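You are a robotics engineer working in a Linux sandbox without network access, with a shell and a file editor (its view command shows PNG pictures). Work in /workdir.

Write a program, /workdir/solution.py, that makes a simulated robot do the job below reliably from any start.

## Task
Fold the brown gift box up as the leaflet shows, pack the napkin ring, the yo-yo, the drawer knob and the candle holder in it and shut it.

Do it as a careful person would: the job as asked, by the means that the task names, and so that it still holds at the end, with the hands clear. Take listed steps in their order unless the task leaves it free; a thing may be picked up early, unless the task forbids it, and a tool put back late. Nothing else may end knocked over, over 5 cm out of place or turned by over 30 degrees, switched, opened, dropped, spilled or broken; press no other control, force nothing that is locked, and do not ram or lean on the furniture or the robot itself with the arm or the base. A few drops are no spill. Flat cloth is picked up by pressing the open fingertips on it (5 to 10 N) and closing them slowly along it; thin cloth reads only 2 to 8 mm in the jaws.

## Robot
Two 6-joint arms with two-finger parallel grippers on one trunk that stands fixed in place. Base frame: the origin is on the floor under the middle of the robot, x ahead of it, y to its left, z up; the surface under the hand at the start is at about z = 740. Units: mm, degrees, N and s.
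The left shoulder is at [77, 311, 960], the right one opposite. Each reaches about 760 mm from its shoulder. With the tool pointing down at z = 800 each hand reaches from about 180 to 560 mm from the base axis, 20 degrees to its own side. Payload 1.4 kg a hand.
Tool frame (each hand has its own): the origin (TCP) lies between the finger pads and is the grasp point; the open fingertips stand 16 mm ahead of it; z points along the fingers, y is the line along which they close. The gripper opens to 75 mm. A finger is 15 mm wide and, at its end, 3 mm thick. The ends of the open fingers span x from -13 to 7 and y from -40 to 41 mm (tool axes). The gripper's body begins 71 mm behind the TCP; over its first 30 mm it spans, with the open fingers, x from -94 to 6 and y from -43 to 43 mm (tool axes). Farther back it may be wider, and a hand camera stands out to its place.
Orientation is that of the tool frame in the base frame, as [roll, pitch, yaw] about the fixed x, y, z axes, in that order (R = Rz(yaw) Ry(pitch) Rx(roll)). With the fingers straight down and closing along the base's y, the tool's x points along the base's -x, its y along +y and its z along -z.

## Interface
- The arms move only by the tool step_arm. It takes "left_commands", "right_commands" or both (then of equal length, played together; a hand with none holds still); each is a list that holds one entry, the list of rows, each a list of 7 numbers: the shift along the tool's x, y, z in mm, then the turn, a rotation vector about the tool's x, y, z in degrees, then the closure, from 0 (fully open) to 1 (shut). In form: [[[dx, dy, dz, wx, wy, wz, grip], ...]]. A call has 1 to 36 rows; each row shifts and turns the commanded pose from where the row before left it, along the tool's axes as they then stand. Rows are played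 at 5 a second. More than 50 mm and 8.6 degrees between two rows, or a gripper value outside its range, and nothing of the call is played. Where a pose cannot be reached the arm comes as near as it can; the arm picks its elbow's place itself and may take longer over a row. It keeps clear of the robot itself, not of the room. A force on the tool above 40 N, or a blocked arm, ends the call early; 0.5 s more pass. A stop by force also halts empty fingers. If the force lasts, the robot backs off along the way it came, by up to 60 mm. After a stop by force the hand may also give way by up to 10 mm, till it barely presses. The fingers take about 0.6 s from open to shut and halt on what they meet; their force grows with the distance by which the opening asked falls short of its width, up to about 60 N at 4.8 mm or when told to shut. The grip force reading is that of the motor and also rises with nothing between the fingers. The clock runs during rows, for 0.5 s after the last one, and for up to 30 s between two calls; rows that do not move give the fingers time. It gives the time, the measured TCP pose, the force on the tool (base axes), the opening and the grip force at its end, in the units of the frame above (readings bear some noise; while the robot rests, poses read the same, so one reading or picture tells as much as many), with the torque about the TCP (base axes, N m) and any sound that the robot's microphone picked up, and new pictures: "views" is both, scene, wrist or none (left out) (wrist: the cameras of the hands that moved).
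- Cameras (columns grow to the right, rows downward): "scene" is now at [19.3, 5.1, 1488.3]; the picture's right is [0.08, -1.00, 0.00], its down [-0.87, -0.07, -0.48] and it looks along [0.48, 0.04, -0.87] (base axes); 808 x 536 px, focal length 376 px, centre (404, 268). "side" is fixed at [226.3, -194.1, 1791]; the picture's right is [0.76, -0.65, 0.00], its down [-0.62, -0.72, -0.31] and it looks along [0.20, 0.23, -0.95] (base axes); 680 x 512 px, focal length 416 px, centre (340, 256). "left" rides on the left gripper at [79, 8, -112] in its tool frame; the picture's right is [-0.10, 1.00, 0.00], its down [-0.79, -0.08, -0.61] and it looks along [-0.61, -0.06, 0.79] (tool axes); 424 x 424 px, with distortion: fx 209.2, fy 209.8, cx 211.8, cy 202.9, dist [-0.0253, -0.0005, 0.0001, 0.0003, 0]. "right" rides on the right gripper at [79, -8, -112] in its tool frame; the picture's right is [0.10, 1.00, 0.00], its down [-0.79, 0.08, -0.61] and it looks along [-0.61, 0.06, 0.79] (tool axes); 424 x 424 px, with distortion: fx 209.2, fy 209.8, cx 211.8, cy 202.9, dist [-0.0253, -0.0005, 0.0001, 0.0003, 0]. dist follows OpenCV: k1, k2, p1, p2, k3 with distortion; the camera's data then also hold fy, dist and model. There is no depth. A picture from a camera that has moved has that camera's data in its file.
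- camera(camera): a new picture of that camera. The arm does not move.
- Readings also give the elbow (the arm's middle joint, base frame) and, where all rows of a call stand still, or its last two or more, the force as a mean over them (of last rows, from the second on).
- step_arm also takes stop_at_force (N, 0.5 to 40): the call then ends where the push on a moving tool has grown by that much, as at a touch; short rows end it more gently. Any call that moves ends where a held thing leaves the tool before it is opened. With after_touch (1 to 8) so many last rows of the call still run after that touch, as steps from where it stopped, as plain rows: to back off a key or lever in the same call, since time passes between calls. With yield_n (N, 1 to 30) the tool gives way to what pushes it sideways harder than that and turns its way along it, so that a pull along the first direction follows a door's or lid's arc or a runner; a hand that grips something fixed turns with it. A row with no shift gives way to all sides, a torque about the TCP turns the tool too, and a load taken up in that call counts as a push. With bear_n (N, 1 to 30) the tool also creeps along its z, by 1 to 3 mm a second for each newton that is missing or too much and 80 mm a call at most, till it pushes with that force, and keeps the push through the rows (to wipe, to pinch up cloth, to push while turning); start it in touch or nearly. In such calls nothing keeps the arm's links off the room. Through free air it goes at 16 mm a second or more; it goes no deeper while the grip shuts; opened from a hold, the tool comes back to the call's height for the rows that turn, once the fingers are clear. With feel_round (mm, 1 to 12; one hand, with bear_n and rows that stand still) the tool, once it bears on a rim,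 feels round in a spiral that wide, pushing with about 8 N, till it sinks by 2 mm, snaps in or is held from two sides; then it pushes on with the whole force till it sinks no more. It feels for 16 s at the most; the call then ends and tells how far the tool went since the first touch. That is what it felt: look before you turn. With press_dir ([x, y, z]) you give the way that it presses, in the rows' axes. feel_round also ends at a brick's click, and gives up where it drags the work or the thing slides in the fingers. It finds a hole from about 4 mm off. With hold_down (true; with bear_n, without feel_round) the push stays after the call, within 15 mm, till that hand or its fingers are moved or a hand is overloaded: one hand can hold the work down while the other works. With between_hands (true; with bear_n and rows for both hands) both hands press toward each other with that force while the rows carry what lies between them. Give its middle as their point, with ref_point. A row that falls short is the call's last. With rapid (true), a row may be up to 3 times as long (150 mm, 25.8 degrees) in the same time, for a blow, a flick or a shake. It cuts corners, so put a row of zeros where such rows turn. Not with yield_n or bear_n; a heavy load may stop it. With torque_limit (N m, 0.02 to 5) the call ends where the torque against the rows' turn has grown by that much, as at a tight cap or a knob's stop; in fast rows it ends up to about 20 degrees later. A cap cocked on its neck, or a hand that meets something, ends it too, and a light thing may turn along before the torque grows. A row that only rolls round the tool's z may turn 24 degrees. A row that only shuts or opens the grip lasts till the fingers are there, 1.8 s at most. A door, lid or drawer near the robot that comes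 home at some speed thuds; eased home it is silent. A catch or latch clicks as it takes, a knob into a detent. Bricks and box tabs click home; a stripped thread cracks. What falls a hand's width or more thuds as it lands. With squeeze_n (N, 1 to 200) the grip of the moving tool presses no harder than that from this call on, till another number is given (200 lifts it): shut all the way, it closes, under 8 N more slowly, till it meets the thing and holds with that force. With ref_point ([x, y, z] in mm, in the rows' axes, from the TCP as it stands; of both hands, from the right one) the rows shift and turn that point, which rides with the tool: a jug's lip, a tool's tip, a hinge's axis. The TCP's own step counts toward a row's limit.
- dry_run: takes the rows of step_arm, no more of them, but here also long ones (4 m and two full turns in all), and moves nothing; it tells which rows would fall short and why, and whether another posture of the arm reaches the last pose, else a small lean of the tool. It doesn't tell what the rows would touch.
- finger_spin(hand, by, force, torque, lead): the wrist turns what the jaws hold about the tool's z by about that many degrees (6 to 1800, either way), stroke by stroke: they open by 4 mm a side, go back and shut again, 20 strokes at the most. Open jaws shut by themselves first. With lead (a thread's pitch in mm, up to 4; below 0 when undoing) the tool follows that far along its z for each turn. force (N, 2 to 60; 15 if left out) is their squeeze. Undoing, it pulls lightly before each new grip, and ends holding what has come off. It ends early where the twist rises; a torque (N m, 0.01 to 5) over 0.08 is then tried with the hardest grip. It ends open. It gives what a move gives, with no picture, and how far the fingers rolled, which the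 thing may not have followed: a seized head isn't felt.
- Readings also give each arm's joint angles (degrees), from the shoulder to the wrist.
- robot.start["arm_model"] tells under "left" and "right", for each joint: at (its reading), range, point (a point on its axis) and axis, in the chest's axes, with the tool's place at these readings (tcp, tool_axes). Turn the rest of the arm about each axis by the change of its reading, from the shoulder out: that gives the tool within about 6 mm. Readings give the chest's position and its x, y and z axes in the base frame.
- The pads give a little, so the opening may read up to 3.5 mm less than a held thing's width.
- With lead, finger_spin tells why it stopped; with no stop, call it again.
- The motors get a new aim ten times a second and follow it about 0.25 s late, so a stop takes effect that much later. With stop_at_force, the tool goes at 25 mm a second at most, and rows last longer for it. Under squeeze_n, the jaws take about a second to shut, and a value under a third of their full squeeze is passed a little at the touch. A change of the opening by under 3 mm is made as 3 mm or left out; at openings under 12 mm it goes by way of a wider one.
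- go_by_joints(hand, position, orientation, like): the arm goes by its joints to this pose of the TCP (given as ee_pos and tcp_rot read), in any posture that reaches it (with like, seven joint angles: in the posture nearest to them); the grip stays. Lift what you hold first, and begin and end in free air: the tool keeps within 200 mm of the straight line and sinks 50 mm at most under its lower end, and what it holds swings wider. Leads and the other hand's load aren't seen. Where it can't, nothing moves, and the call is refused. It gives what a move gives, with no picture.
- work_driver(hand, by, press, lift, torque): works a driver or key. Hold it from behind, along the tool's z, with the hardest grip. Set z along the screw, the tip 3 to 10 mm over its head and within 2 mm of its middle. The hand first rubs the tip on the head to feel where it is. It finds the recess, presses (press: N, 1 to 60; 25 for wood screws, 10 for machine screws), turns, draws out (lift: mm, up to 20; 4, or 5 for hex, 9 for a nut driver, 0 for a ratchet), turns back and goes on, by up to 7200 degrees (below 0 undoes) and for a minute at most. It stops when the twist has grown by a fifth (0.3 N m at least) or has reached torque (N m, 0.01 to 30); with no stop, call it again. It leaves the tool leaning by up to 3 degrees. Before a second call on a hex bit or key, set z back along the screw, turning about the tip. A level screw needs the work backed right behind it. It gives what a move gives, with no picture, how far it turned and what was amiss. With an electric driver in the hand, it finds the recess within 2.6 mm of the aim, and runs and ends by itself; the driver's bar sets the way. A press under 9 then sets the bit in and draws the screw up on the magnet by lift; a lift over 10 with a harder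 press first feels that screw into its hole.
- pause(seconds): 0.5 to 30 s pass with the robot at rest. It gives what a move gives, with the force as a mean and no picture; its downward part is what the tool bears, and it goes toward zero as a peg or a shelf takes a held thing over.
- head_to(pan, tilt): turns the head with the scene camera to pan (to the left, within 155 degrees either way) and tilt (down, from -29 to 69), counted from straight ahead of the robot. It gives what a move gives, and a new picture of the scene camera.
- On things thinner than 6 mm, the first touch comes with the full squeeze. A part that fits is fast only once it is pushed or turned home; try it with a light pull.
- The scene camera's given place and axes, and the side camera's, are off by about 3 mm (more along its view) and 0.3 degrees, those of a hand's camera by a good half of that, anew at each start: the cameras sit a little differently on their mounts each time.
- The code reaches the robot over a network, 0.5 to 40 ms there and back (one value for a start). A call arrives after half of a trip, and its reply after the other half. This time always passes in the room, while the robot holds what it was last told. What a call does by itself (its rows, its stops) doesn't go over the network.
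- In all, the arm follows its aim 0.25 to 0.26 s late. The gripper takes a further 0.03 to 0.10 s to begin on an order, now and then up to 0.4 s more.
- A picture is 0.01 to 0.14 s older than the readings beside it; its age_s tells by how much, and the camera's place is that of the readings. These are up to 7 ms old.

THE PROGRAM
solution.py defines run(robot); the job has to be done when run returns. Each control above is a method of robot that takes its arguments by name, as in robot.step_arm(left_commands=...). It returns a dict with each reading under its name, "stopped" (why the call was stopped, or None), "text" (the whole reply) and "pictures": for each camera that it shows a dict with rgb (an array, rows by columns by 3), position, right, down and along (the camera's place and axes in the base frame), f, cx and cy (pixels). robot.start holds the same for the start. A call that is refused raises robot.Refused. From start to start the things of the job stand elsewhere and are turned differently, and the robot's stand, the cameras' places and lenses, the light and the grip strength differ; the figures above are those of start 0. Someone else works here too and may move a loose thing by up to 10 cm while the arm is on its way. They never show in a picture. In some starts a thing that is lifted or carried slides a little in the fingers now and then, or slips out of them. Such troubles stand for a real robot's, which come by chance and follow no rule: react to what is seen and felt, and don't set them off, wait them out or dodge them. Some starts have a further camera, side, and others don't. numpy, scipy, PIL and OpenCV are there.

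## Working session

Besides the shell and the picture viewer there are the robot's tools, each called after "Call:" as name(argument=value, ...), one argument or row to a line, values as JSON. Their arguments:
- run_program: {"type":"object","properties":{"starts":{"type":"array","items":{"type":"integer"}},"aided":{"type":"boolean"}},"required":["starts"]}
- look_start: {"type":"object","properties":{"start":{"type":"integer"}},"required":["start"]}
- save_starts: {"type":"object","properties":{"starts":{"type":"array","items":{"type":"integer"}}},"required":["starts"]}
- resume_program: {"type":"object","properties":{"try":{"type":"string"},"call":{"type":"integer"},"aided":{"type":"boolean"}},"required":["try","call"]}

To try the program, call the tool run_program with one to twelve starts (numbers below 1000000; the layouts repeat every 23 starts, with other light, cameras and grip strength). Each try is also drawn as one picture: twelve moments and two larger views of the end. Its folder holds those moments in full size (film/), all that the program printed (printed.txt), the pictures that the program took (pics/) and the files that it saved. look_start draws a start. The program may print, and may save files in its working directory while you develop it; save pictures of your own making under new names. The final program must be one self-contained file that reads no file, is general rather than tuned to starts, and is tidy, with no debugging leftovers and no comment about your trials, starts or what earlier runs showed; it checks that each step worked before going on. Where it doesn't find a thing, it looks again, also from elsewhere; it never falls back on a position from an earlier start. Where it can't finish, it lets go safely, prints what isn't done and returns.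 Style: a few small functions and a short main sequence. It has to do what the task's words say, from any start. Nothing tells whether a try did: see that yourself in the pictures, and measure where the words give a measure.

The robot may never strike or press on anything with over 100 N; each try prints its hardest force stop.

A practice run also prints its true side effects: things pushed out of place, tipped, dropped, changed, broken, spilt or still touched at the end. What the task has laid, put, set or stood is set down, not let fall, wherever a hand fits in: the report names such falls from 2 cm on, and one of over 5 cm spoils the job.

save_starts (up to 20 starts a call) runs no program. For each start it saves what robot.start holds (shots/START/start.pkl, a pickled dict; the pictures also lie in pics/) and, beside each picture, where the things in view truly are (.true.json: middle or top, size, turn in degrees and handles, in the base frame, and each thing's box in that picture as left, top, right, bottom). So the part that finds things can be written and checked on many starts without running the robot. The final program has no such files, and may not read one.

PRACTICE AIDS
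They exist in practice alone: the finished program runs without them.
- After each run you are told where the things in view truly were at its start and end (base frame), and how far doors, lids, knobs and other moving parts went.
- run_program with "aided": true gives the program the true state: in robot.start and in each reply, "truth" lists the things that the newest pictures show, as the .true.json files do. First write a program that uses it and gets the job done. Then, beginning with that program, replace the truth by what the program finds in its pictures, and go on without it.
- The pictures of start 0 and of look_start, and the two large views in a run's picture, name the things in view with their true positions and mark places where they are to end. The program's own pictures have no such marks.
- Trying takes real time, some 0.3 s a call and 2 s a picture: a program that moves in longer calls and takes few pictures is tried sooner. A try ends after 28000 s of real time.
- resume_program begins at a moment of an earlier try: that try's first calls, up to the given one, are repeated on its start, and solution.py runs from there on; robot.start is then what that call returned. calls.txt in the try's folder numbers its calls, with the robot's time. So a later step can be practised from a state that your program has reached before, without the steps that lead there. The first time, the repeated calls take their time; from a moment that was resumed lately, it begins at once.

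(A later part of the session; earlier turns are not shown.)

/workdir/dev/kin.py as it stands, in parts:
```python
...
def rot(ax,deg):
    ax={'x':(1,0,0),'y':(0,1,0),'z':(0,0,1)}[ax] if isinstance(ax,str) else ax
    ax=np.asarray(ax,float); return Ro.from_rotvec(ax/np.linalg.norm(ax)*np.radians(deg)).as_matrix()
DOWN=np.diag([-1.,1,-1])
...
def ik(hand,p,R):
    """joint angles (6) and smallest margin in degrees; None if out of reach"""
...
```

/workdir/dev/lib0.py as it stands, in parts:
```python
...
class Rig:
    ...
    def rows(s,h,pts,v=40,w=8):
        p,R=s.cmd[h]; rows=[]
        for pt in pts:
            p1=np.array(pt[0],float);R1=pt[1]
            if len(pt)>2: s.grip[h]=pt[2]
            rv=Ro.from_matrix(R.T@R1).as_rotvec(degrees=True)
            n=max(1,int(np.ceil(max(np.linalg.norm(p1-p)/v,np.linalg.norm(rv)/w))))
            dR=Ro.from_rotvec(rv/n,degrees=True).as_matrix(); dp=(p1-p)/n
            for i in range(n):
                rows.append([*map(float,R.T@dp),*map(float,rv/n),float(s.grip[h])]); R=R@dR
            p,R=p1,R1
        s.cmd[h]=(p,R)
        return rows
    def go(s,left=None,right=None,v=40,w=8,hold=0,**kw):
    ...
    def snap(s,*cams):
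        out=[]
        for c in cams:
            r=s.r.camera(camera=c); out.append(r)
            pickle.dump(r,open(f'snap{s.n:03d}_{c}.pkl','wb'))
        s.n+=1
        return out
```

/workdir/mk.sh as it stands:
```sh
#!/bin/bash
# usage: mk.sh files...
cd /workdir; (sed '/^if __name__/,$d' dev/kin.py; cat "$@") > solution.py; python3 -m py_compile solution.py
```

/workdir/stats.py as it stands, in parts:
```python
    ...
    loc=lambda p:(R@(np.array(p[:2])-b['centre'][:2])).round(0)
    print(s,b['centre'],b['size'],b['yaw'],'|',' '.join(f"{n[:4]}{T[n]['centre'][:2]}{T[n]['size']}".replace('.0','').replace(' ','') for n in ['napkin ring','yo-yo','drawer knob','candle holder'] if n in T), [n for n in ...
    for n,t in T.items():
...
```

```bash
cd /workdir; ls runs/003_start2 runs/003_start2/*/; head -c 1500 runs/003_start2/calls.txt; grep -n "t=" runs/003_start2/printed.txt | head -2; cat > dev/mont.py <<'E'
import sys,cv2,numpy as np
def mont(ims,cols,out,w=None):
    ims=[cv2.imread(i) if isinstance(i,str) else i for i in ims]
    if w: ims=[cv2.resize(i,(w,int(i.shape[0]*w/i.shape[1])),interpolation=cv2.INTER_AREA if w<i.shape[1] else cv2.INTER_CUBIC) for i in ims]
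    H=max(i.shape[0] for i in ims);W=max(i.shape[1] for i in ims)
    rows=-(-len(ims)//cols)
    M=np.zeros((rows*H,cols*W,3),np.uint8)
    for k,i in enumerate(ims): M[k//cols*H:k//cols*H+i.shape[0],k%cols*W:k%cols*W+i.shape[1]]=i
    cv2.imwrite(out,M)
if __name__=='__main__':
    mont(sys.argv[3:],int(sys.argv[1]),'/workdir/v/m.png',int(sys.argv[2]))
E
python3 dev/mont.py 3 600 $(ls runs/003_start2/pics/*_{left,right}.png | grep -v 000_ | sort)
```

```text
runs/003_start2:
calls.txt
film
film.png
pics
printed.txt
snap000_right.pkl
snap000_scene.pkl
snap001_right.pkl
snap001_scene.pkl
snap002_left.pkl
snap003_left.pkl
snap003_scene.pkl
snap004_left.pkl
snap005_left.pkl
snap005_right.pkl
snap005_scene.pkl
snap006_left.pkl
snap006_right.pkl
snap006_scene.pkl
solution.py

runs/003_start2/film/:
00_0s.png
01_5s.png
02_11s.png
03_11s.png
04_13s.png
05_15s.png
06_20s.png
07_20s.png
08_25s.png
09_25s.png
10_27s.png
11_27s.png

runs/003_start2/pics/:
000_left.json
000_left.png
000_right.json
000_right.png
000_scene.json
000_scene.png
000_side.json
000_side.png
013_right.json
013_right.png
014_scene.json
014_scene.png
016_right.json
016_right.png
017_scene.json
017_scene.png
019_left.json
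019_left.png
022_left.json
022_left.png
023_scene.json
023_scene.png
025_left.json
025_left.png
027_left.json
027_left.png
028_right.json
028_right.png
029_scene.json
029_scene.png
031_left.json
031_left.png
032_right.json
032_right.png
033_scene.json
033_scene.png
1 3.0 s step_arm
2 4.1 s step_arm
3 5.2 s step_arm
4 6.3 s step_arm
5 7.5 s step_arm
6 8.6 s step_arm
7 9.7 s step_arm
8 10.8 s step_arm
9 11.9 s step_arm
10 13.0 s step_arm
11 13.0 s camera
12 13.0 s camera
13 14.6 s step_arm
14 14.6 s camera
15 14.6 s camera
16 16.9 s step_arm
17 16.9 s camera
18 20.2 s step_arm
19 20.2 s camera
20 20.2 s camera
21 21.8 s step_arm
22 21.8 s camera
23 25.1 s step_arm
24 25.1 s camera
25 25.1 s camera
26 25.1 s camera
27 26.9 s step_arm
28 26.9 s camera
29 26.9 s camera
30 26.9 s camera
2:t=3.0 right at [ 326.4 -126.2  900.4] err [-3.6 -6.2  0.4] [0.4 0.2 1.5] F [-2.7, -0.8, -0.8] w 75.0
25:t=4.1 right at [ 326.4 -123.6  900.4] err [-3.6 -3.6  0.4] [0.4 0.2 0.3] F [-2.9, -2.0, -1.5] w 75.0
```

View /workdir/v/m.png

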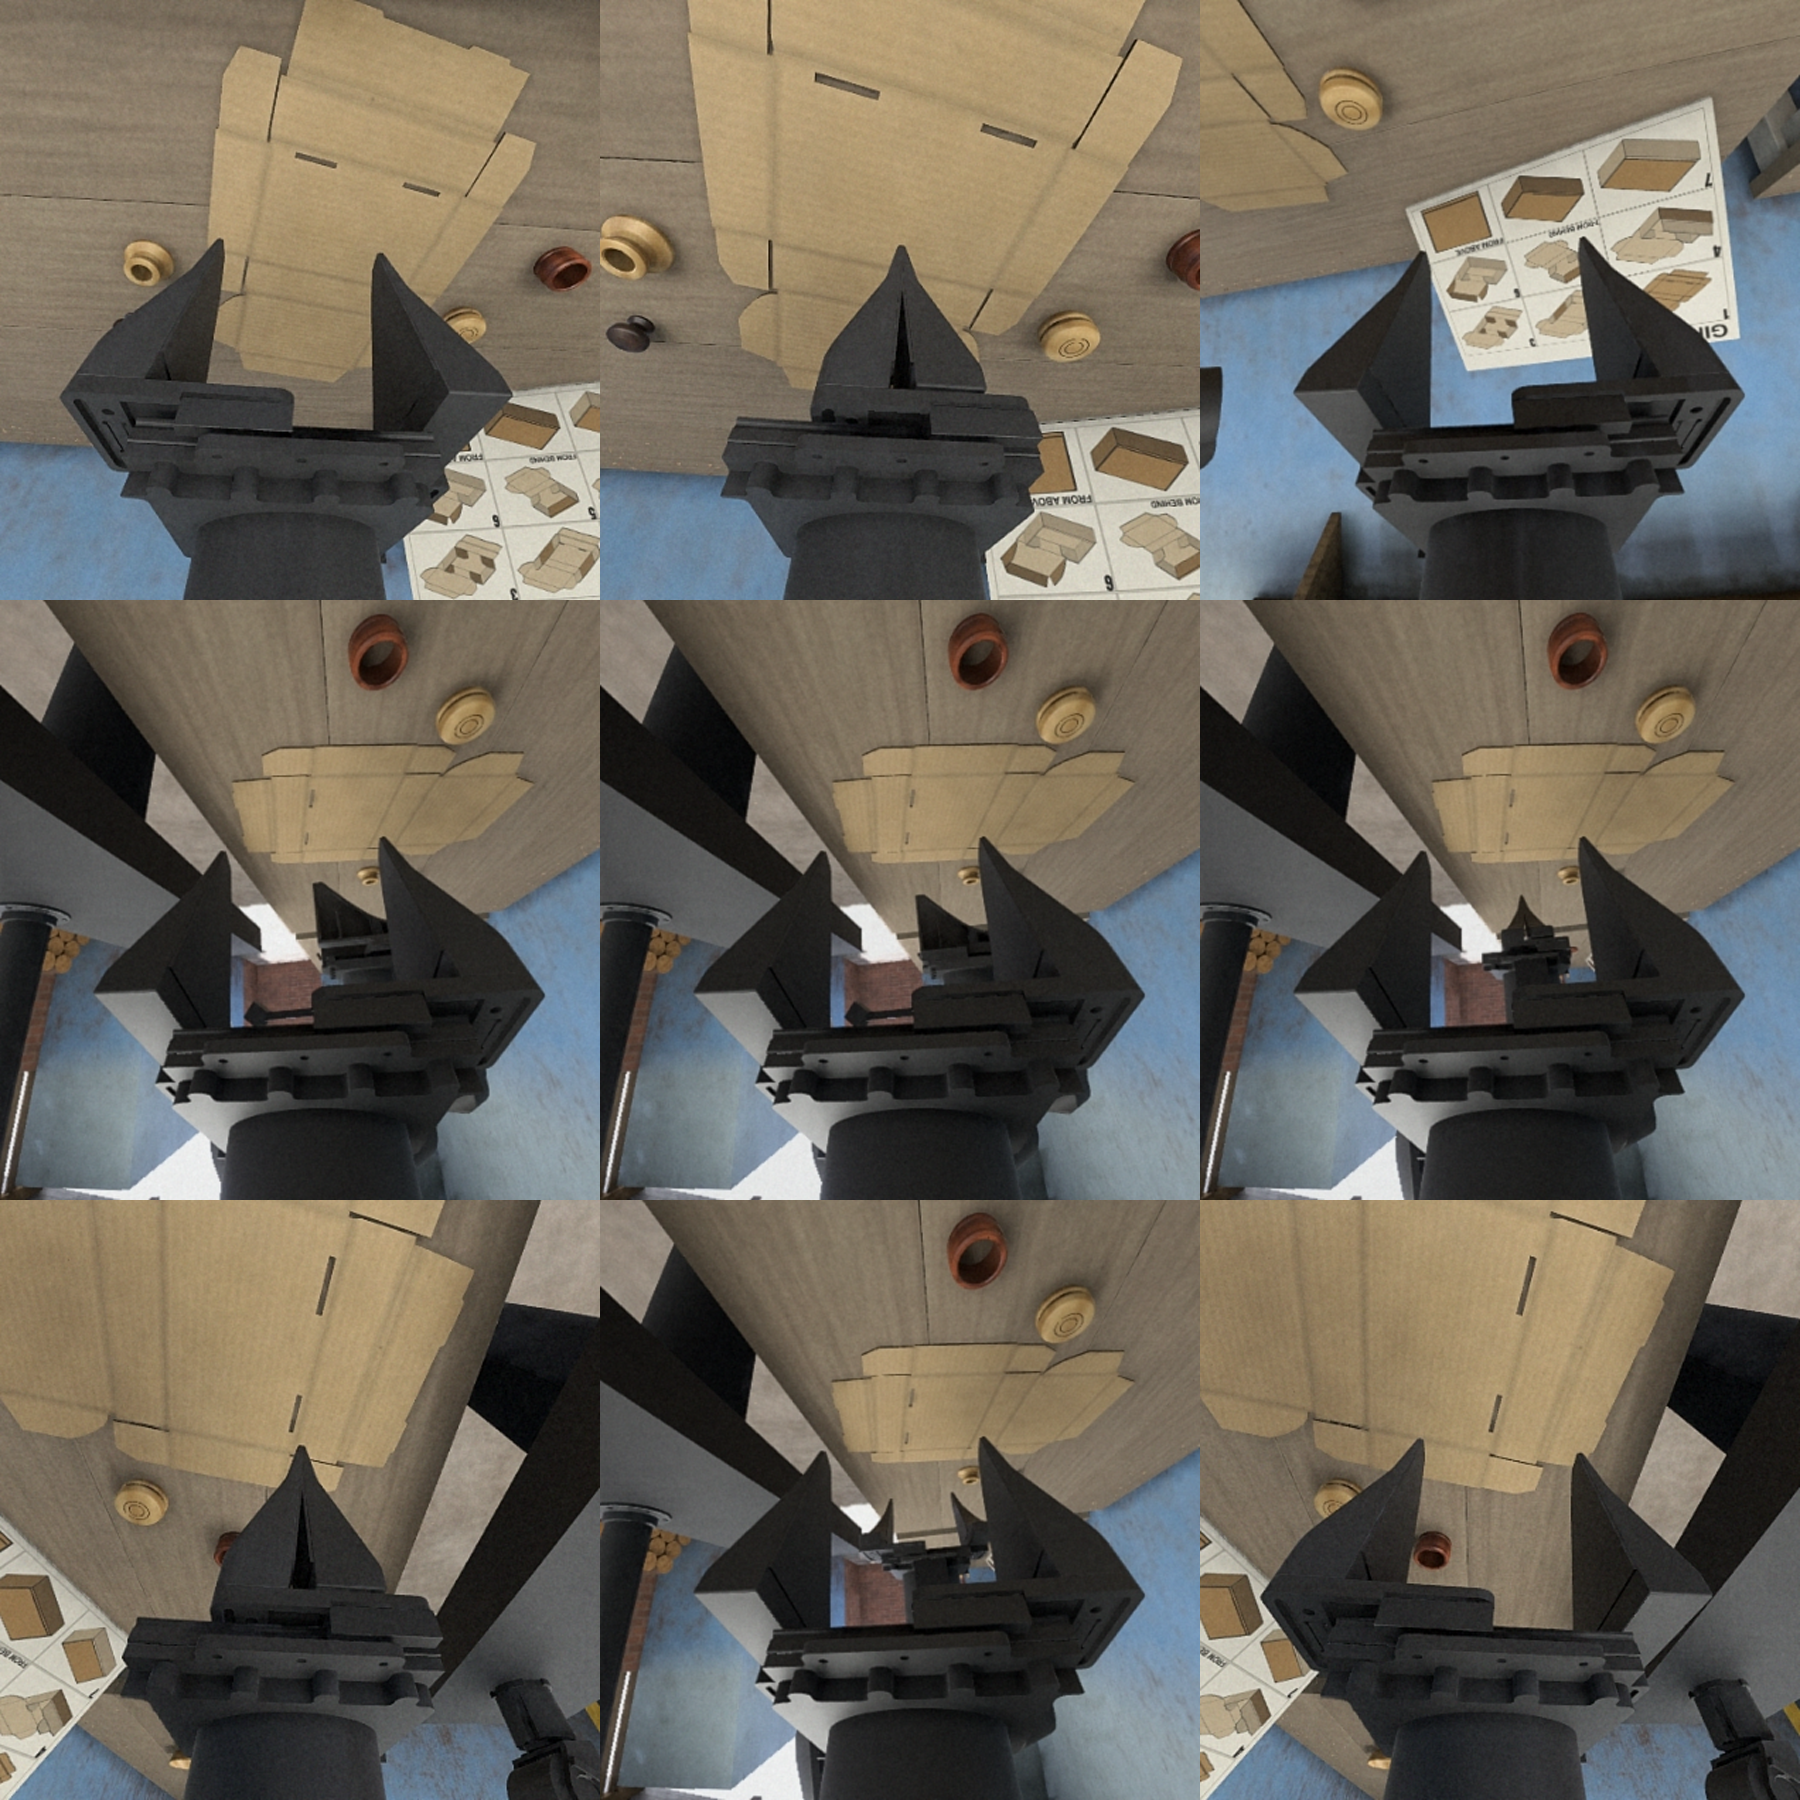

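```bash
cd /workdir; cat > dev/e2.py <<'E'
def run(robot):
    g=Rig(robot)
    g.go(left=[([300,330,1000],DOWN)],right=[([330,-200,1000],DOWN,1)])
    R0=np.array([[1,0,0],[0,0,-1],[0,1,0.]]).T
    R0=rot('z',60)@rot('y',-90)@DOWN
    for k in (0,90):
        R=R0@rot('z',k)
        print(ik('right',np.array([330,20,1290.]),R))
        g.go(right=[([380,-60,1200],R0),([330,20,1290],R,1)],hold=2)
        g.last=robot.head_to(pan=0,tilt=40); g.snap('scene')
    g.go(right=[([330,20,1290],R,0)],hold=2);g.snap('scene')
    g.go(right=[([380,-60,1200],R0),([330,-200,1000],DOWN,0)])
    robot.head_to(pan=0,tilt=60)
    for p,R in [([520,-90,950],DOWN),([440,-70,1000],DOWN),([560,-100,900],rot('y',-10)@DOWN),([520,-200,880],rot('x',30)@DOWN),([380,-200,800],rot('x',40)@DOWN),([380,-150,850],rot('z',90)@rot('y',-20)@DOWN),([330,-60,850],DOWN)]:
        print(ik('right',np.array(p,float),R))
        g.go(right=[(p,R,0)],hold=2); g.snap('right')
    g.go(right=[([330,-300,1000],DOWN,0)])
    g.go(left=[([520,220,900],rot('y',-50)@DOWN)],hold=2); g.snap('left')
E
./mk.sh dev/lib0.py dev/e2.py
```

```text
(no output)
```

Call:
run_program(
  starts=[2],
)

```text
start 2: the program ran to its end; ended at 41 s after 28 calls; force stops 0; side effects: none; picture: runs/004_start2/film.png
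truly, at the start (base frame, mm): brown gift box middle [397.0, -61.0, 741.0], turned -101.0 degrees; napkin ring middle [423.0, 174.0, 754.0], turned -96.0 degrees; brown gift box inside top [399.0, -61.0, 743.0], turned -101.0 degrees; yo-yo middle [515.0, 100.0, 754.0], turned -94.0 degrees; drawer knob middle [543.0, -315.0, 753.0], turned -135.0 degrees; candle holder middle [448.0, -270.0, 753.0], turned 28.0 degrees; brown gift box left front ear middle [334.0, 67.0, 741.0], turned to -0.0 degrees (shut 90.0, open 0.0)
truly, at the end (base frame, mm): brown gift box middle [397.0, -61.0, 741.0], turned -101.0 degrees; napkin ring middle [423.0, 174.0, 754.0], turned -96.0 degrees; brown gift box inside top [399.0, -61.0, 743.0], turned -101.0 degrees; yo-yo middle [515.0, 100.0, 754.0], turned -94.0 degrees; drawer knob middle [543.0, -315.0, 753.0], turned -135.0 degrees; candle holder middle [448.0, -270.0, 753.0], turned 28.0 degrees; brown gift box left back ear middle [501.0, 35.0, 741.0], turned to 0.0 degrees (shut 90.0, open 0.0); box leaflet middle [764.0, 276.0, 873.0], turned -76.0 degrees; brown gift box left side middle [419.0, 51.0, 741.0], turned to 0.0 degrees (shut 90.0, open 0.0); brown gift box left lid wing middle [580.0, 9.0, 741.0], turned to 0.0 degrees (shut 90.0, open 0.0); brown gift box left front ear middle [334.0, 67.0, 741.0], turned to -0.0 degrees (shut 90.0, open 0.0); brown gift box right front ear middle [290.0, -156.0, 741.0], turned to -0.0 degrees (shut 90.0, open 0.0); brown gift box back wall middle [480.0, -77.0, 741.0], turned to -0.0 degrees (shut 90.0, open 0.0); brown gift box right side middle [376.0, -173.0, 741.0], turned to 0.0 degrees (shut 90.0, open 0.0); brown gift box lid middle [558.0, -92.0, 741.0], turned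 to -0.0 degrees (shut 90.0, open 0.0); brown gift box front wall middle [314.0, -45.0, 741.0], turned to -0.0 degrees (shut 90.0, open 0.0)
truly, parts that move: brown gift box left front ear turns from 90 (shut) to 0 (open) degrees: -0 at the start, -0 to -0 on the way, -0 at the end; brown gift box right side turns from 90 (shut) to 0 (open) degrees: 0 at the start, 0 to 0 on the way, 0 at the end; brown gift box right front ear turns from 90 (shut) to 0 (open) degrees: -0 at the start, -0 to -0 on the way, -0 at the end; brown gift box right back ear turns from 90 (shut) to 0 (open) degrees: 0 at the start, 0 to 0 on the way, 0 at the end; brown gift box front wall turns from 90 (shut) to 0 (open) degrees: -0 at the start, -0 to -0 on the way, -0 at the end; brown gift box wall top turns from 90 (shut) to 0 (open) degrees: -0 at the start, -0 to -0 on the way, -0 at the end; brown gift box inner wall turns from 90 (shut) to 0 (open) degrees: 0 at the start, 0 to 0 on the way, 0 at the end; brown gift box back wall turns from 90 (shut) to 0 (open) degrees: -0 at the start, -0 to -0 on the way, -0 at the end
t=2.6 left at [301.1 331.8 995.6] err [ 1.1  1.8 -4.4] [ 0.   0.7 -0.2] F [1.2, 0.2, -0.1] w 75.0
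t=2.6 right at [ 330.1 -200.9  998.7] err [ 0.1 -0.9 -1.3] [ 0.8 -0.8  1.8] F [-2.7, -0.5, -2.6] w 0.0
(array([ 43.3, -13.3,  89.4,  13.9,  73.3,  -0. ]), np.float64(71.28398879218176))
t=7.1 right at [ 329.6   18.  1288.4] err [-0.4 -2.  -1.6] [ 0.2 -0.2  0.2] F [-1.1, -1.8, -2.8] w 0.0
(array([ 34.4, -13.7, 100.5,   3.2,  64.4,  90. ]), np.float64(28.000000000000014))
t=12.5 right at [ 328.8   16.8 1288.2] err [-1.2 -3.2 -1.8] [-0.1 -1.1  0.1] F [-1.1, -1.5, -2.5] w 0.0
t=15.1 right at [ 329.1   17.  1287.4] err [-0.9 -3.  -2.6] [-0.1 -0.6  0.2] F [-1.8, -1.4, -2.8] w 75.0
t=20.8 right at [ 329.4 -195.5  996.9] err [-0.6  4.5 -3.1] [ 1.3 -0.8  1.6] F [-1.7, -0.6, -2.1] w 75.0
(None, np.float64(-67.96739290365957))
t=23.4 right at [ 424.7 -146.1  976.4] err [-95.3 -56.1  26.4] [ 0.9 -0.8  0.2] F [-4.6, -2.2, -2.3] w 75.0
(None, np.float64(-34.453561498459464))
t=24.5 right at [ 364.2 -127.  1009.6] err [-75.8 -57.    9.6] [ 0.8 -0.6  0.6] F [2.6, 1.9, 1.9] w 75.0
(None, np.float64(-45.46348856868218))
t=26.2 right at [ 473.4 -158.5  913.8] err [-86.6 -58.5  13.8] [ 0.7  0.5 -0.2] F [-4.3, -0.6, -1.5] w 75.0
(array([ 1.9, 61. , 40.6, 77.4, 60. ,  2.2]), np.float64(10.628217243587585))
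t=27.9 right at [ 446.2 -262.8  898.1] err [-73.8 -62.8  18.1] [-0.8 -2.1 -0.6] F [-0.8, 0.2, 1.0] w 75.0
(array([ -1.1,  36.9, 109.1,  34.9,  50. ,  -1.4]), np.float64(48.00862383906228))
t=29.9 right at [ 299.5 -258.   804.4] err [-80.5 -58.    4.4] [-0.1  1.2  0.2] F [2.8, -1.3, -1.4] w 75.0
(array([ 22.8,  20.2, 110.2,  41.6,  71.6, -65.9]), np.float64(46.42910709493466))
t=33.2 right at [ 301.5 -208.5  857. ] err [-78.5 -58.5   7. ] [ 0.5  0.5 -1.1] F [1.7, -1.1, 0.4] w 75.0
(array([37.4, 32.2, 93.2, 54.6, 90. , 37.4]), np.float64(33.40630164352692))
t=36.5 right at [ 249.9 -120.2  859.5] err [-80.1 -60.2   9.5] [ 0.8 -0.7  0.5] F [-2.1, -3.5, -0.1] w 75.0
t=38.7 right at [ 253.7 -355.8 1005.6] err [-76.3 -55.8   5.6] [-0.7 -2.1 -2.1] F [-2.8, 0.1, -1.0] w 75.0
t=41.0 left at [522.6 221.2 908.7] err [2.6 1.2 8.7] [-0.1 -0.2 -0.7] F [-0.9, 1.5, 1.0] w 75.0
```

```bash
cd /workdir; python3 - <<'E'
import pickle,cv2,numpy as np,sys
sys.path.insert(0,'dev')
from kin import *; from mont import mont
ims=[]
for k,(a,b) in enumerate([(0,2),(1,2),(1,2)]):
    r=pickle.load(open(f'runs/004_start2/snap{k:03d}_scene.pkl','rb'))
    if k==0: print(r.keys())
    c=r['pictures']['scene']
    p=np.array(r['right_ee_pos']);R=Ro.from_euler('xyz',r['right_tcp_rot'],degrees=True).as_matrix()
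    print(R.T@(c['position']-p))
    S=3
    u,v=np.meshgrid(np.arange(-110,110,1/S),np.arange(-200,30,1/S))
    P=p+u[...,None]*R[:,a]+v[...,None]*R[:,b]+(R[:,0]*0)
    d=P-c['position']
    x=c['cx']+c['f']*(d@c['right'])/(d@c['along']);y=c['cy']+c['f']*(d@c['down'])/(d@c['along'])
    im=cv2.remap(c['rgb'][...,::-1],x.astype('f4'),y.astype('f4'),cv2.INTER_CUBIC)
    im=np.clip((im/255.)**0.6*255,0,255).astype('u1')
    for t in range(-100,101,20): cv2.line(im,((t+110)*S,0),((t+110)*S,15),(0,0,255),1);cv2.putText(im,str(t),((t+110)*S-10,28),0,.4,(0,0,255))
    for t in range(-200,30,20): cv2.line(im,(0,(t+200)*S),(15,(t+200)*S),(0,0,255),1);cv2.putText(im,str(t),(18,(t+200)*S+4),0,.4,(0,0,255))
    cv2.drawMarker(im,(110*S,200*S),(0,255,0))
    ims.append(im)
mont(ims,3,'v/m.png')
E
```

```text
dict_keys(['stopped', 'text', 'taken', 'pictures'])Traceback (most recent call last):
  File "<stdin>", line 9, in <module>
KeyError: 'right_ee_pos'
```

View /workdir/v/m.png

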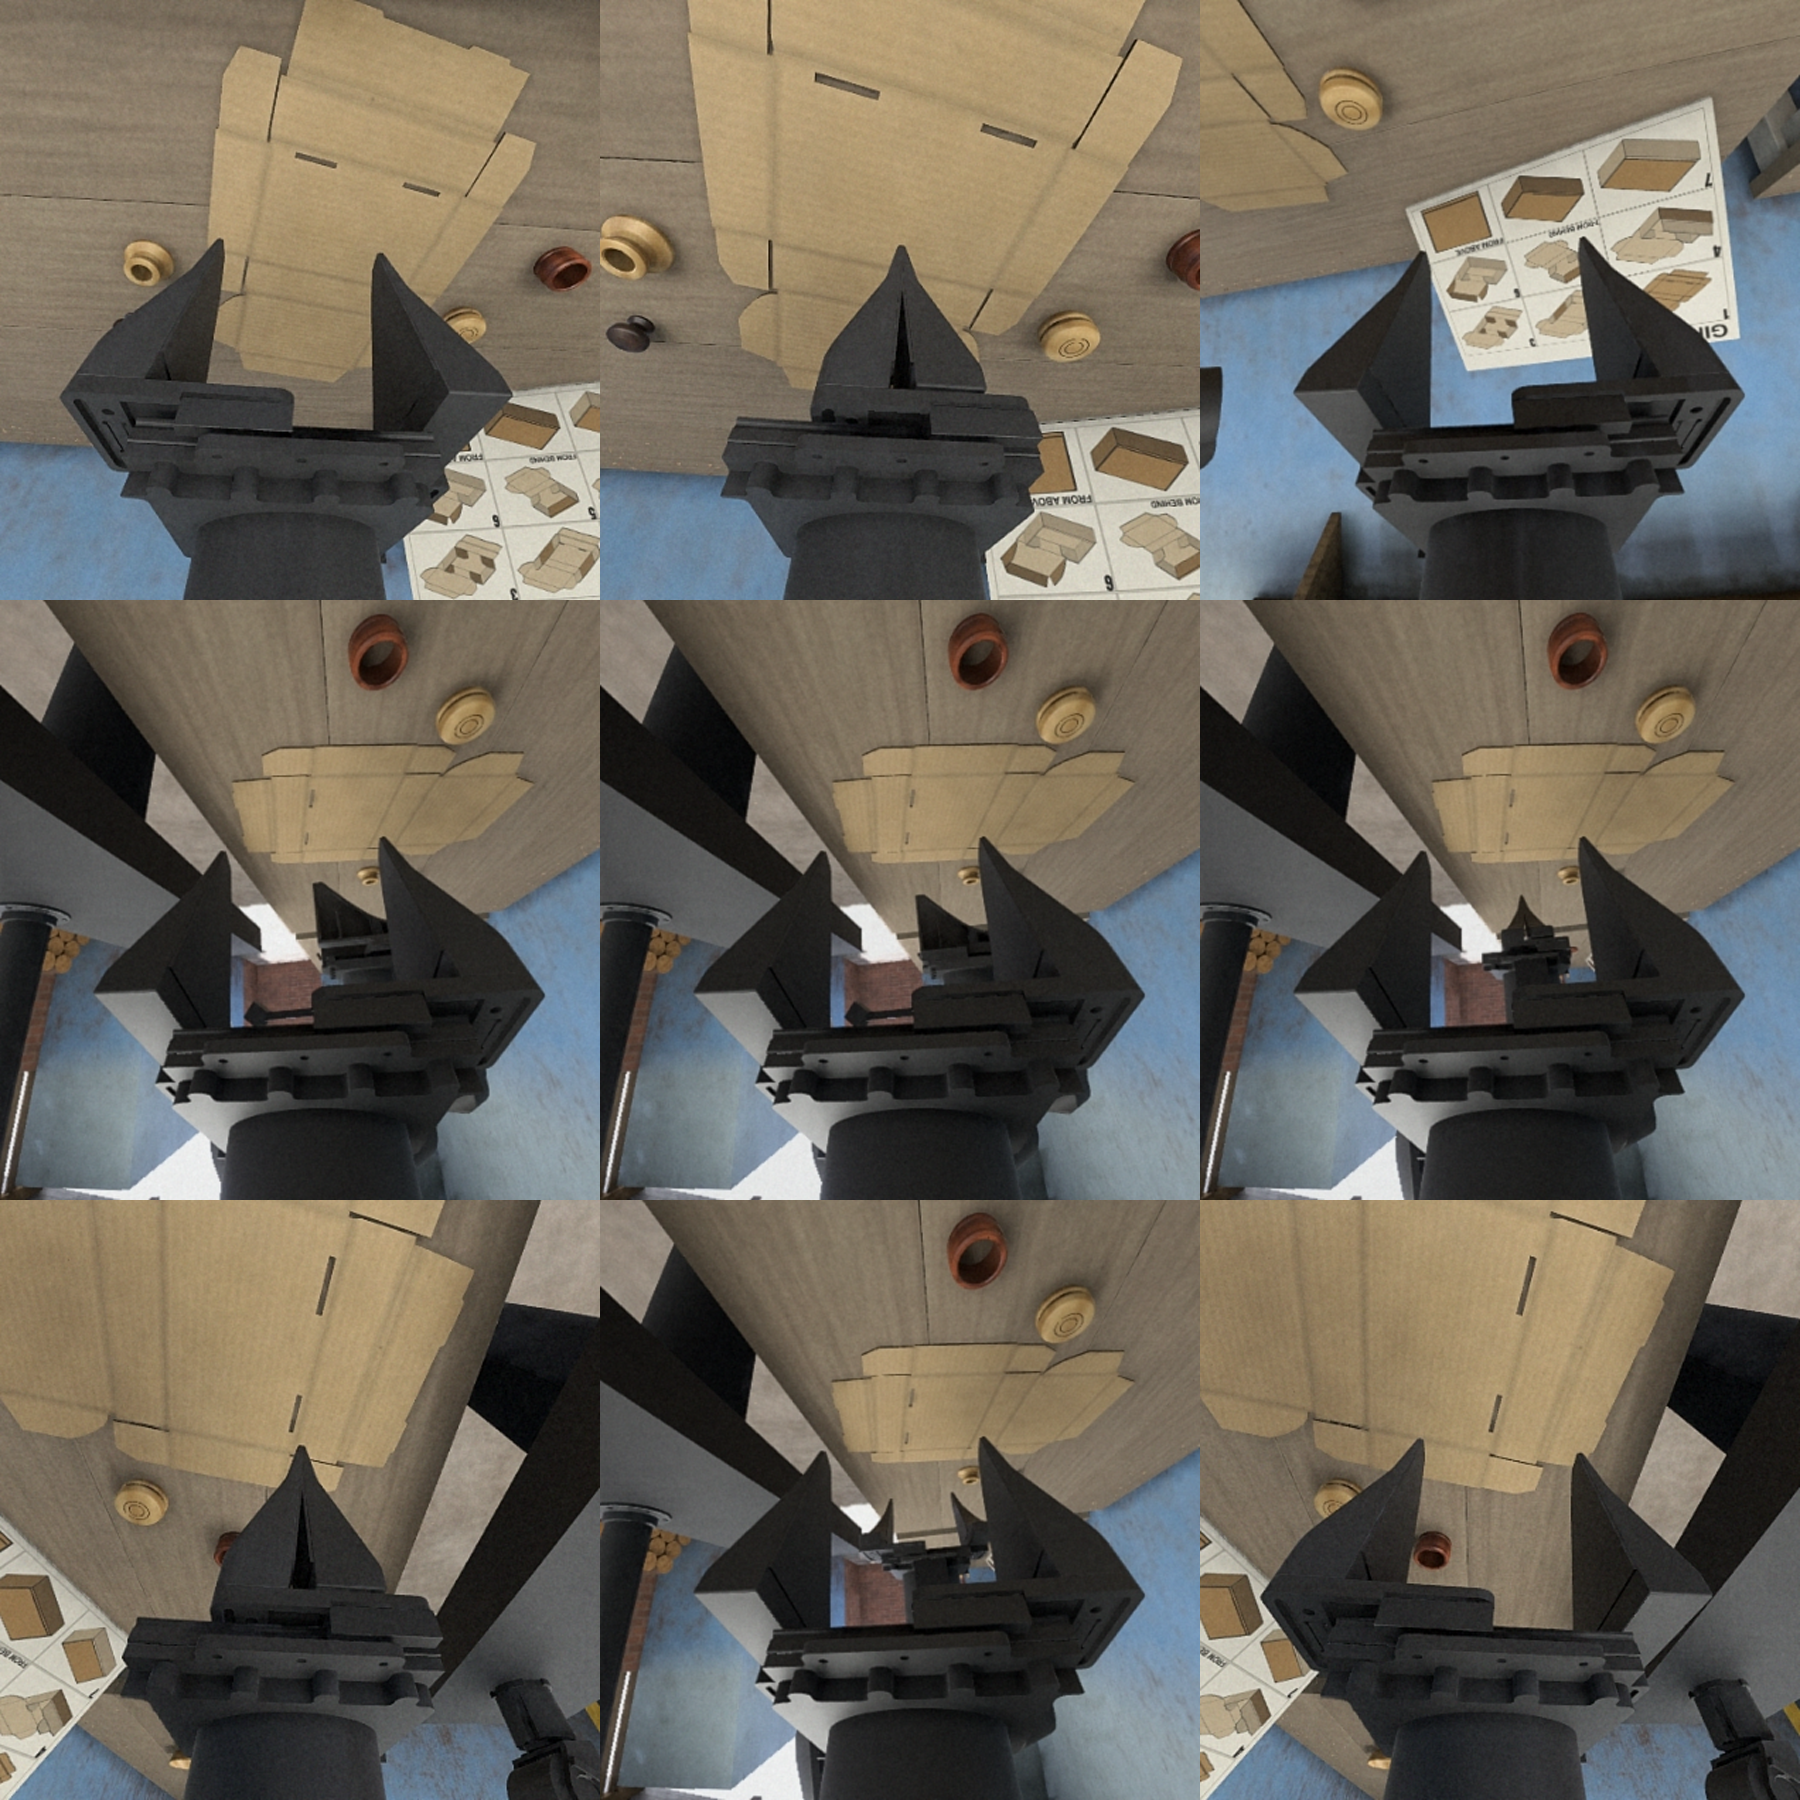

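```bash
cd /workdir; rm v/m.png; python3 - <<'E'
import pickle,cv2,numpy as np,sys
sys.path.insert(0,'dev')
from kin import *; from mont import mont
ims=[]
R0=rot('z',60)@rot('y',-90)@DOWN
for k,(a,b) in enumerate([(0,2),(1,2),(1,2)]):
    r=pickle.load(open(f'runs/004_start2/snap{k:03d}_scene.pkl','rb'))
    c=r['pictures']['scene']
    p=np.array([329,17.5,1288]);R=R0@rot('z',90 if k else 0)
    print(R.T@(c['position']-p))
    S=2.5
    u,v=np.meshgrid(np.arange(-110,110,1/S),np.arange(-200,30,1/S))
    P=p+u[...,None]*R[:,a]+v[...,None]*R[:,b]+(R[:,0]*0)
    d=P-c['position']
    x=c['cx']+c['f']*(d@c['right'])/(d@c['along']);y=c['cy']+c['f']*(d@c['down'])/(d@c['along'])
    im=cv2.remap(c['rgb'][...,::-1],x.astype('f4'),y.astype('f4'),cv2.INTER_CUBIC)
    im=np.clip((im/255.)**0.6*255,0,255).astype('u1')
    I=lambda t:int(t*S)
    for t in range(-100,101,20): cv2.line(im,(I(t+110),0),(I(t+110),15),(0,0,255),1);cv2.putText(im,str(t),(I(t+110)-10,28),0,.4,(0,0,255))
    for t in range(-200,30,20): cv2.line(im,(0,I(t+200)),(15,I(t+200)),(0,0,255),1);cv2.putText(im,str(t),(18,I(t+200)+4),0,.4,(0,0,255))
    cv2.drawMarker(im,(I(110),I(200)),(0,255,0))
    ims.append(im)
mont(ims,3,'v/m.png')
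E
```

```text
[-228.4  242.3 -160.2]
[ 242.3  228.4 -160.2]
[ 242.3  228.4 -160.2]
```

View /workdir/v/m.png

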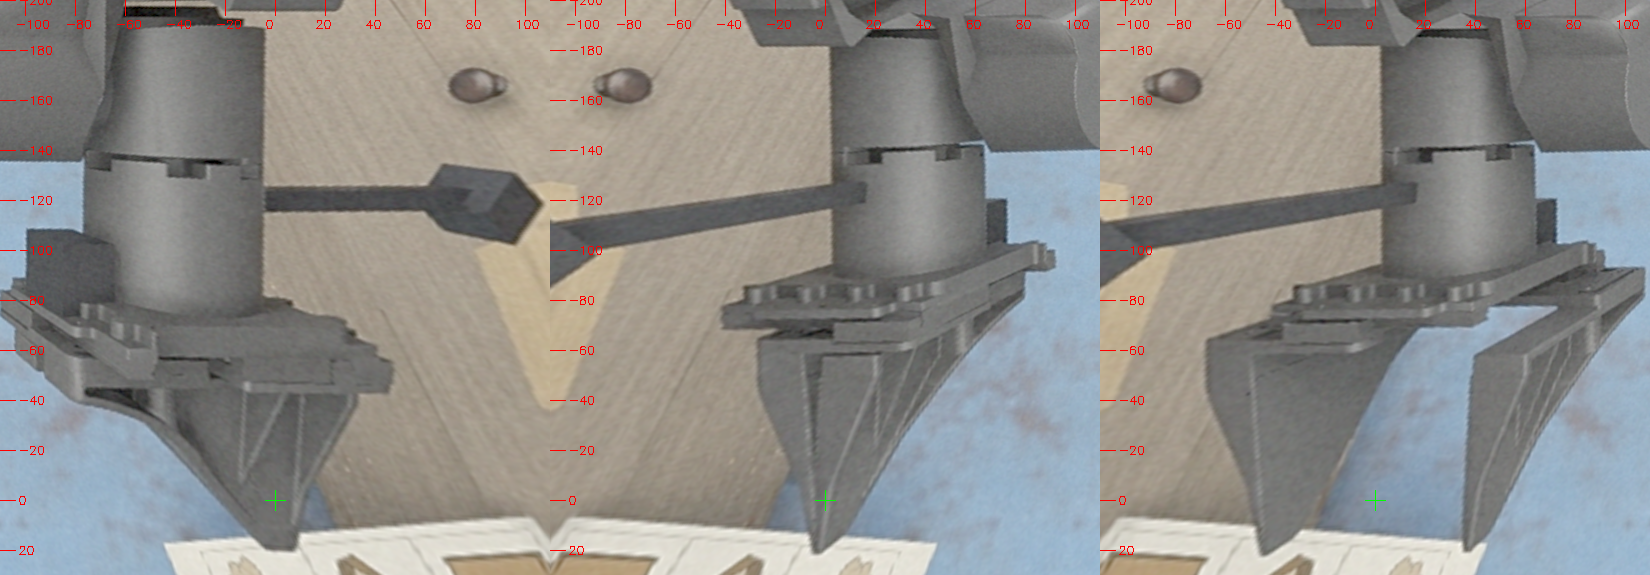

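```bash
cd /workdir; python3 - <<'E'
import re
s=open('dev/lib0.py').read()
s=s.replace("r=s.r.camera(camera=c); out.append(r)","r={**s.last,**s.r.camera(camera=c)}; out.append(r)")
s=s.replace("            rv=Ro.from","            if ik(h,p1,R1)[1]<1: print('UNREACHABLE',h,p1,ik(h,p1,R1))\n            rv=Ro.from")
open('dev/lib0.py','w').write(s)
E
cat > dev/e2.py <<'E'
def run(robot):
    g=Rig(robot)
    g.go(left=[([300,330,1000],DOWN)],right=[([330,-200,1000],DOWN,1)])
    r=robot.head_to(pan=0,tilt=40); C=r['pictures']['scene']['position']
    p=np.array([280,40,1300.]); y=C-p; y/=np.linalg.norm(y)
    z=np.cross(y,[0,0,1.]); z*=np.sign(z[1])/np.linalg.norm(z)
    R0=np.array([np.cross(y,z),y,z]).T
    Rm=rot('z',60)@rot('y',-90)@DOWN
    g.go(right=[([380,-60,1200],Rm)])
    for k,gr in ((0,1),(90,1),(90,0)):
        R=R0@rot('z',k)
        print(ik('right',p,R))
        g.go(right=[(p,R,gr)],hold=4);g.snap('scene')
    g.go(right=[([380,-60,1200],Rm),([330,-200,1000],DOWN,0)])
    robot.head_to(pan=0,tilt=60)
    for p,R in [([450,-90,900],DOWN),([570,-100,850],rot('y',-15)@DOWN),([620,-100,830],rot('y',-25)@DOWN),([520,-200,880],rot('x',30)@DOWN),([380,-200,800],rot('x',40)@DOWN),([380,-150,850],rot('z',90)@rot('y',-20)@DOWN),([330,-60,850],DOWN),([300,-40,820],DOWN)]:
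        g.go(right=[(p,R,0)],hold=2); g.snap('right')
    g.go(right=[([330,-300,1000],DOWN,0)])
    g.snap('scene')
E
./mk.sh dev/lib0.py dev/e2.py
```

```text
(no output)
```

Call:
run_program(
  starts=[2],
)

```text
start 2: the program ran to its end; ended at 40 s after 29 calls; force stops 0; side effects: none; picture: runs/005_start2/film.png
truly, at the start (base frame, mm): brown gift box middle [397.0, -61.0, 741.0], turned -101.0 degrees; napkin ring middle [423.0, 174.0, 754.0], turned -96.0 degrees; brown gift box inside top [399.0, -61.0, 743.0], turned -101.0 degrees; yo-yo middle [515.0, 100.0, 754.0], turned -94.0 degrees; drawer knob middle [543.0, -315.0, 753.0], turned -135.0 degrees; candle holder middle [448.0, -270.0, 753.0], turned 28.0 degrees; brown gift box left front ear middle [334.0, 67.0, 741.0], turned to -0.0 degrees (shut 90.0, open 0.0)
truly, at the end (base frame, mm): brown gift box middle [397.0, -61.0, 741.0], turned -101.0 degrees; napkin ring middle [423.0, 174.0, 754.0], turned -96.0 degrees; brown gift box inside top [399.0, -61.0, 743.0], turned -101.0 degrees; yo-yo middle [515.0, 100.0, 754.0], turned -94.0 degrees; drawer knob middle [543.0, -315.0, 753.0], turned -135.0 degrees; candle holder middle [448.0, -270.0, 753.0], turned 28.0 degrees; brown gift box right front ear middle [290.0, -156.0, 741.0], turned to -0.0 degrees (shut 90.0, open 0.0); brown gift box right side middle [376.0, -173.0, 741.0], turned to 0.0 degrees (shut 90.0, open 0.0); brown gift box wall top middle [289.0, -40.0, 741.0], turned to -0.0 degrees (shut 90.0, open 0.0); brown gift box front wall middle [314.0, -45.0, 741.0], turned to -0.0 degrees (shut 90.0, open 0.0); brown gift box inner wall middle [264.0, -35.0, 741.0], turned to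 0.0 degrees (shut 90.0, open 0.0); brown gift box right back ear middle [458.0, -189.0, 741.0], turned to 0.0 degrees (shut 90.0, open 0.0); brown gift box back wall middle [480.0, -77.0, 741.0], turned to -0.0 degrees (shut 90.0, open 0.0); brown gift box left front ear middle [334.0, 67.0, 741.0], turned to -0.0 degrees (shut 90.0, open 0.0); brown gift box right lid wing middle [540.0, -194.0, 741.0], turned to 0.0 degrees (shut 90.0, open 0.0); brown gift box left side middle [419.0, 51.0, 741.0], turned to 0.0 degrees (shut 90.0, open 0.0)
truly, parts that move: brown gift box left front ear turns from 90 (shut) to 0 (open) degrees: -0 at the start, -0 to -0 on the way, -0 at the end; brown gift box right side turns from 90 (shut) to 0 (open) degrees: 0 at the start, 0 to 0 on the way, 0 at the end; brown gift box right front ear turns from 90 (shut) to 0 (open) degrees: -0 at the start, -0 to -0 on the way, -0 at the end; brown gift box right back ear turns from 90 (shut) to 0 (open) degrees: 0 at the start, 0 to 0 on the way, 0 at the end; brown gift box front wall turns from 90 (shut) to 0 (open) degrees: -0 at the start, -0 to -0 on the way, -0 at the end; brown gift box wall top turns from 90 (shut) to 0 (open) degrees: -0 at the start, -0 to -0 on the way, -0 at the end; brown gift box inner wall turns from 90 (shut) to 0 (open) degrees: 0 at the start, 0 to 0 on the way, 0 at the end; brown gift box back wall turns from 90 (shut) to 0 (open) degrees: -0 at the start, -0 to -0 on the way, -0 at the end
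t=2.6 left at [300.5 331.7 995.1] err [ 0.5  1.7 -4.9] [ 0.   0.8 -0.4] F [0.6, -0.1, -0.5] w 75.0
t=2.6 right at [ 330.4 -200.7  998.7] err [ 0.4 -0.7 -1.3] [ 0.8 -0.7  1.8] F [-2.7, -0.5, -2.6] w 0.0
t=7.2 right at [ 380.1  -62.7 1196.3] err [ 0.1 -2.7 -3.7] [-1.2  2.4 -1.5] F [1.7, 0.7, 1.6] w 0.0
(array([33.2,  1.8, 76.3, 11.9, 23.8, 41.5]), np.float64(21.792025320325692))
t=10.1 right at [ 281.9   36.1 1294.8] err [ 1.9 -3.9 -5.2] [-0.7  0.4 -1.1] F [-2.7, -1.9, -3.0] w 0.0
(array([ 33. ,  -1.8,  94.9,  -3. ,  23.5, 131.5]), np.float64(-13.521609834944229))
UNREACHABLE right [ 280.   40. 1300.] (array([ 33. ,  -1.8,  94.9,  -3. ,  23.5, 131.5]), np.float64(-13.521609834944229))
t=13.1 right at [ 285.7   43.1 1290.3] err [ 5.7  3.1 -9.7] [-1.1 -9.   0.3] F [1.2, 1.1, -0.1] w 0.0
(array([ 33. ,  -1.8,  94.9,  -3. ,  23.5, 131.5]), np.float64(-13.521609834944229))
UNREACHABLE right [ 280.   40. 1300.] (array([ 33. ,  -1.8,  94.9,  -3. ,  23.5, 131.5]), np.float64(-13.521609834944229))
t=15.0 right at [ 285.5   43.1 1290.4] err [ 5.5  3.1 -9.6] [-1.2 -8.3  0.4] F [0.7, 0.9, -1.2] w 75.0
t=21.7 right at [ 377.8 -200.  1011.8] err [47.8  0.  11.8] [ 0.5 -9.9  2.1] F [-2.1, -0.6, -2.4] w 75.0
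t=24.5 right at [ 499.1 -107.   944.1] err [ 49.1 -17.   44.1] [  0.6 -10.3   0.7] F [-4.4, -2.6, -1.2] w 75.0
UNREACHABLE right [ 570. -100.  850.] (None, np.float64(-20.4465719962771))
t=25.4 right at [ 514.  -106.7  939. ] err [-56.   -6.7  89. ] [0.2 2.6 0.2] F [-1.4, 0.0, -0.4] w 75.0
UNREACHABLE right [ 620. -100.  830.] (None, np.float64(-21.269095940352656))
t=26.7 right at [ 559.9 -105.2  904.7] err [-60.1  -5.2  74.7] [-0.3  4.6  0.6] F [3.6, 2.0, 1.2] w 75.0
t=28.7 right at [ 470.9 -210.7  954.8] err [-49.1 -10.7  74.8] [-1.7  3.8 -0.4] F [5.5, -0.1, 0.7] w 75.0
t=30.6 right at [ 325.  -210.2  890.7] err [-55.  -10.2  90.7] [-1.7  4.7  0.5] F [2.9, -0.1, -0.9] w 75.0
t=33.9 right at [ 326.  -159.4  940.1] err [-54.   -9.4  90.1] [-0.7  4.5 -0.5] F [2.1, -0.7, 0.1] w 75.0
t=37.2 right at [275.3 -72.3 947.6] err [-54.7 -12.3  97.6] [-0.   3.2  0.7] F [-2.3, -2.5, -0.9] w 75.0
t=38.6 right at [245.4 -51.3 920.4] err [-54.6 -11.3 100.4] [-0.6  3.4  0.8] F [1.1, -0.4, 1.6] w 75.0
t=40.1 right at [ 267.9 -194.7 1015.5] err [-62.1 105.3  15.5] [-0.6  3.7 -0.9] F [-1.0, 0.5, -1.2] w 75.0
```

```bash
cd /workdir; rm v/m.png; python3 - <<'E'
import pickle,cv2,numpy as np,sys
sys.path.insert(0,'dev')
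from kin import *; from mont import mont
ims=[]
for k,(a,b) in enumerate([(0,2),(1,2),(1,2)]):
    r=pickle.load(open(f'runs/005_start2/snap{k:03d}_scene.pkl','rb'))
    c=r['pictures']['scene']
    p=np.array(r['right_ee_pos']);R=Ro.from_euler('xyz',r['right_tcp_rot'],degrees=True).as_matrix()
    print(R.T@(c['position']-p))
    S=3
    u,v=np.meshgrid(np.arange(-110,110,1/S),np.arange(-170,30,1/S))
    P=p+u[...,None]*R[:,a]+v[...,None]*R[:,b]+(R[:,0]*0)
    d=P-c['position']
    x=c['cx']+c['f']*(d@c['right'])/(d@c['along']);y=c['cy']+c['f']*(d@c['down'])/(d@c['along'])
    im=cv2.remap(c['rgb'][...,::-1],x.astype('f4'),y.astype('f4'),cv2.INTER_CUBIC)
    im=np.clip((im/255.)**0.6*255,0,255).astype('u1')
    I=lambda t:int(t*S)
    for t in range(-100,101,20): cv2.line(im,(I(t+110),590),(I(t+110),600),(0,0,255),1);cv2.putText(im,str(t),(I(t+110)-10,585),0,.4,(0,0,255))
    for t in range(-160,30,20): cv2.line(im,(0,I(t+170)),(15,I(t+170)),(0,0,255),1);cv2.putText(im,str(t),(18,I(t+170)+4),0,.4,(0,0,255))
    cv2.drawMarker(im,(I(110),I(170)),(0,255,0))
    ims.append(im)
mont(ims,3,'v/m.png')
E
```

```text
[ -0.3 330.7  -3. ]
[332.8  53.9 -11.6]
[333.2  49.8 -11.5]
```

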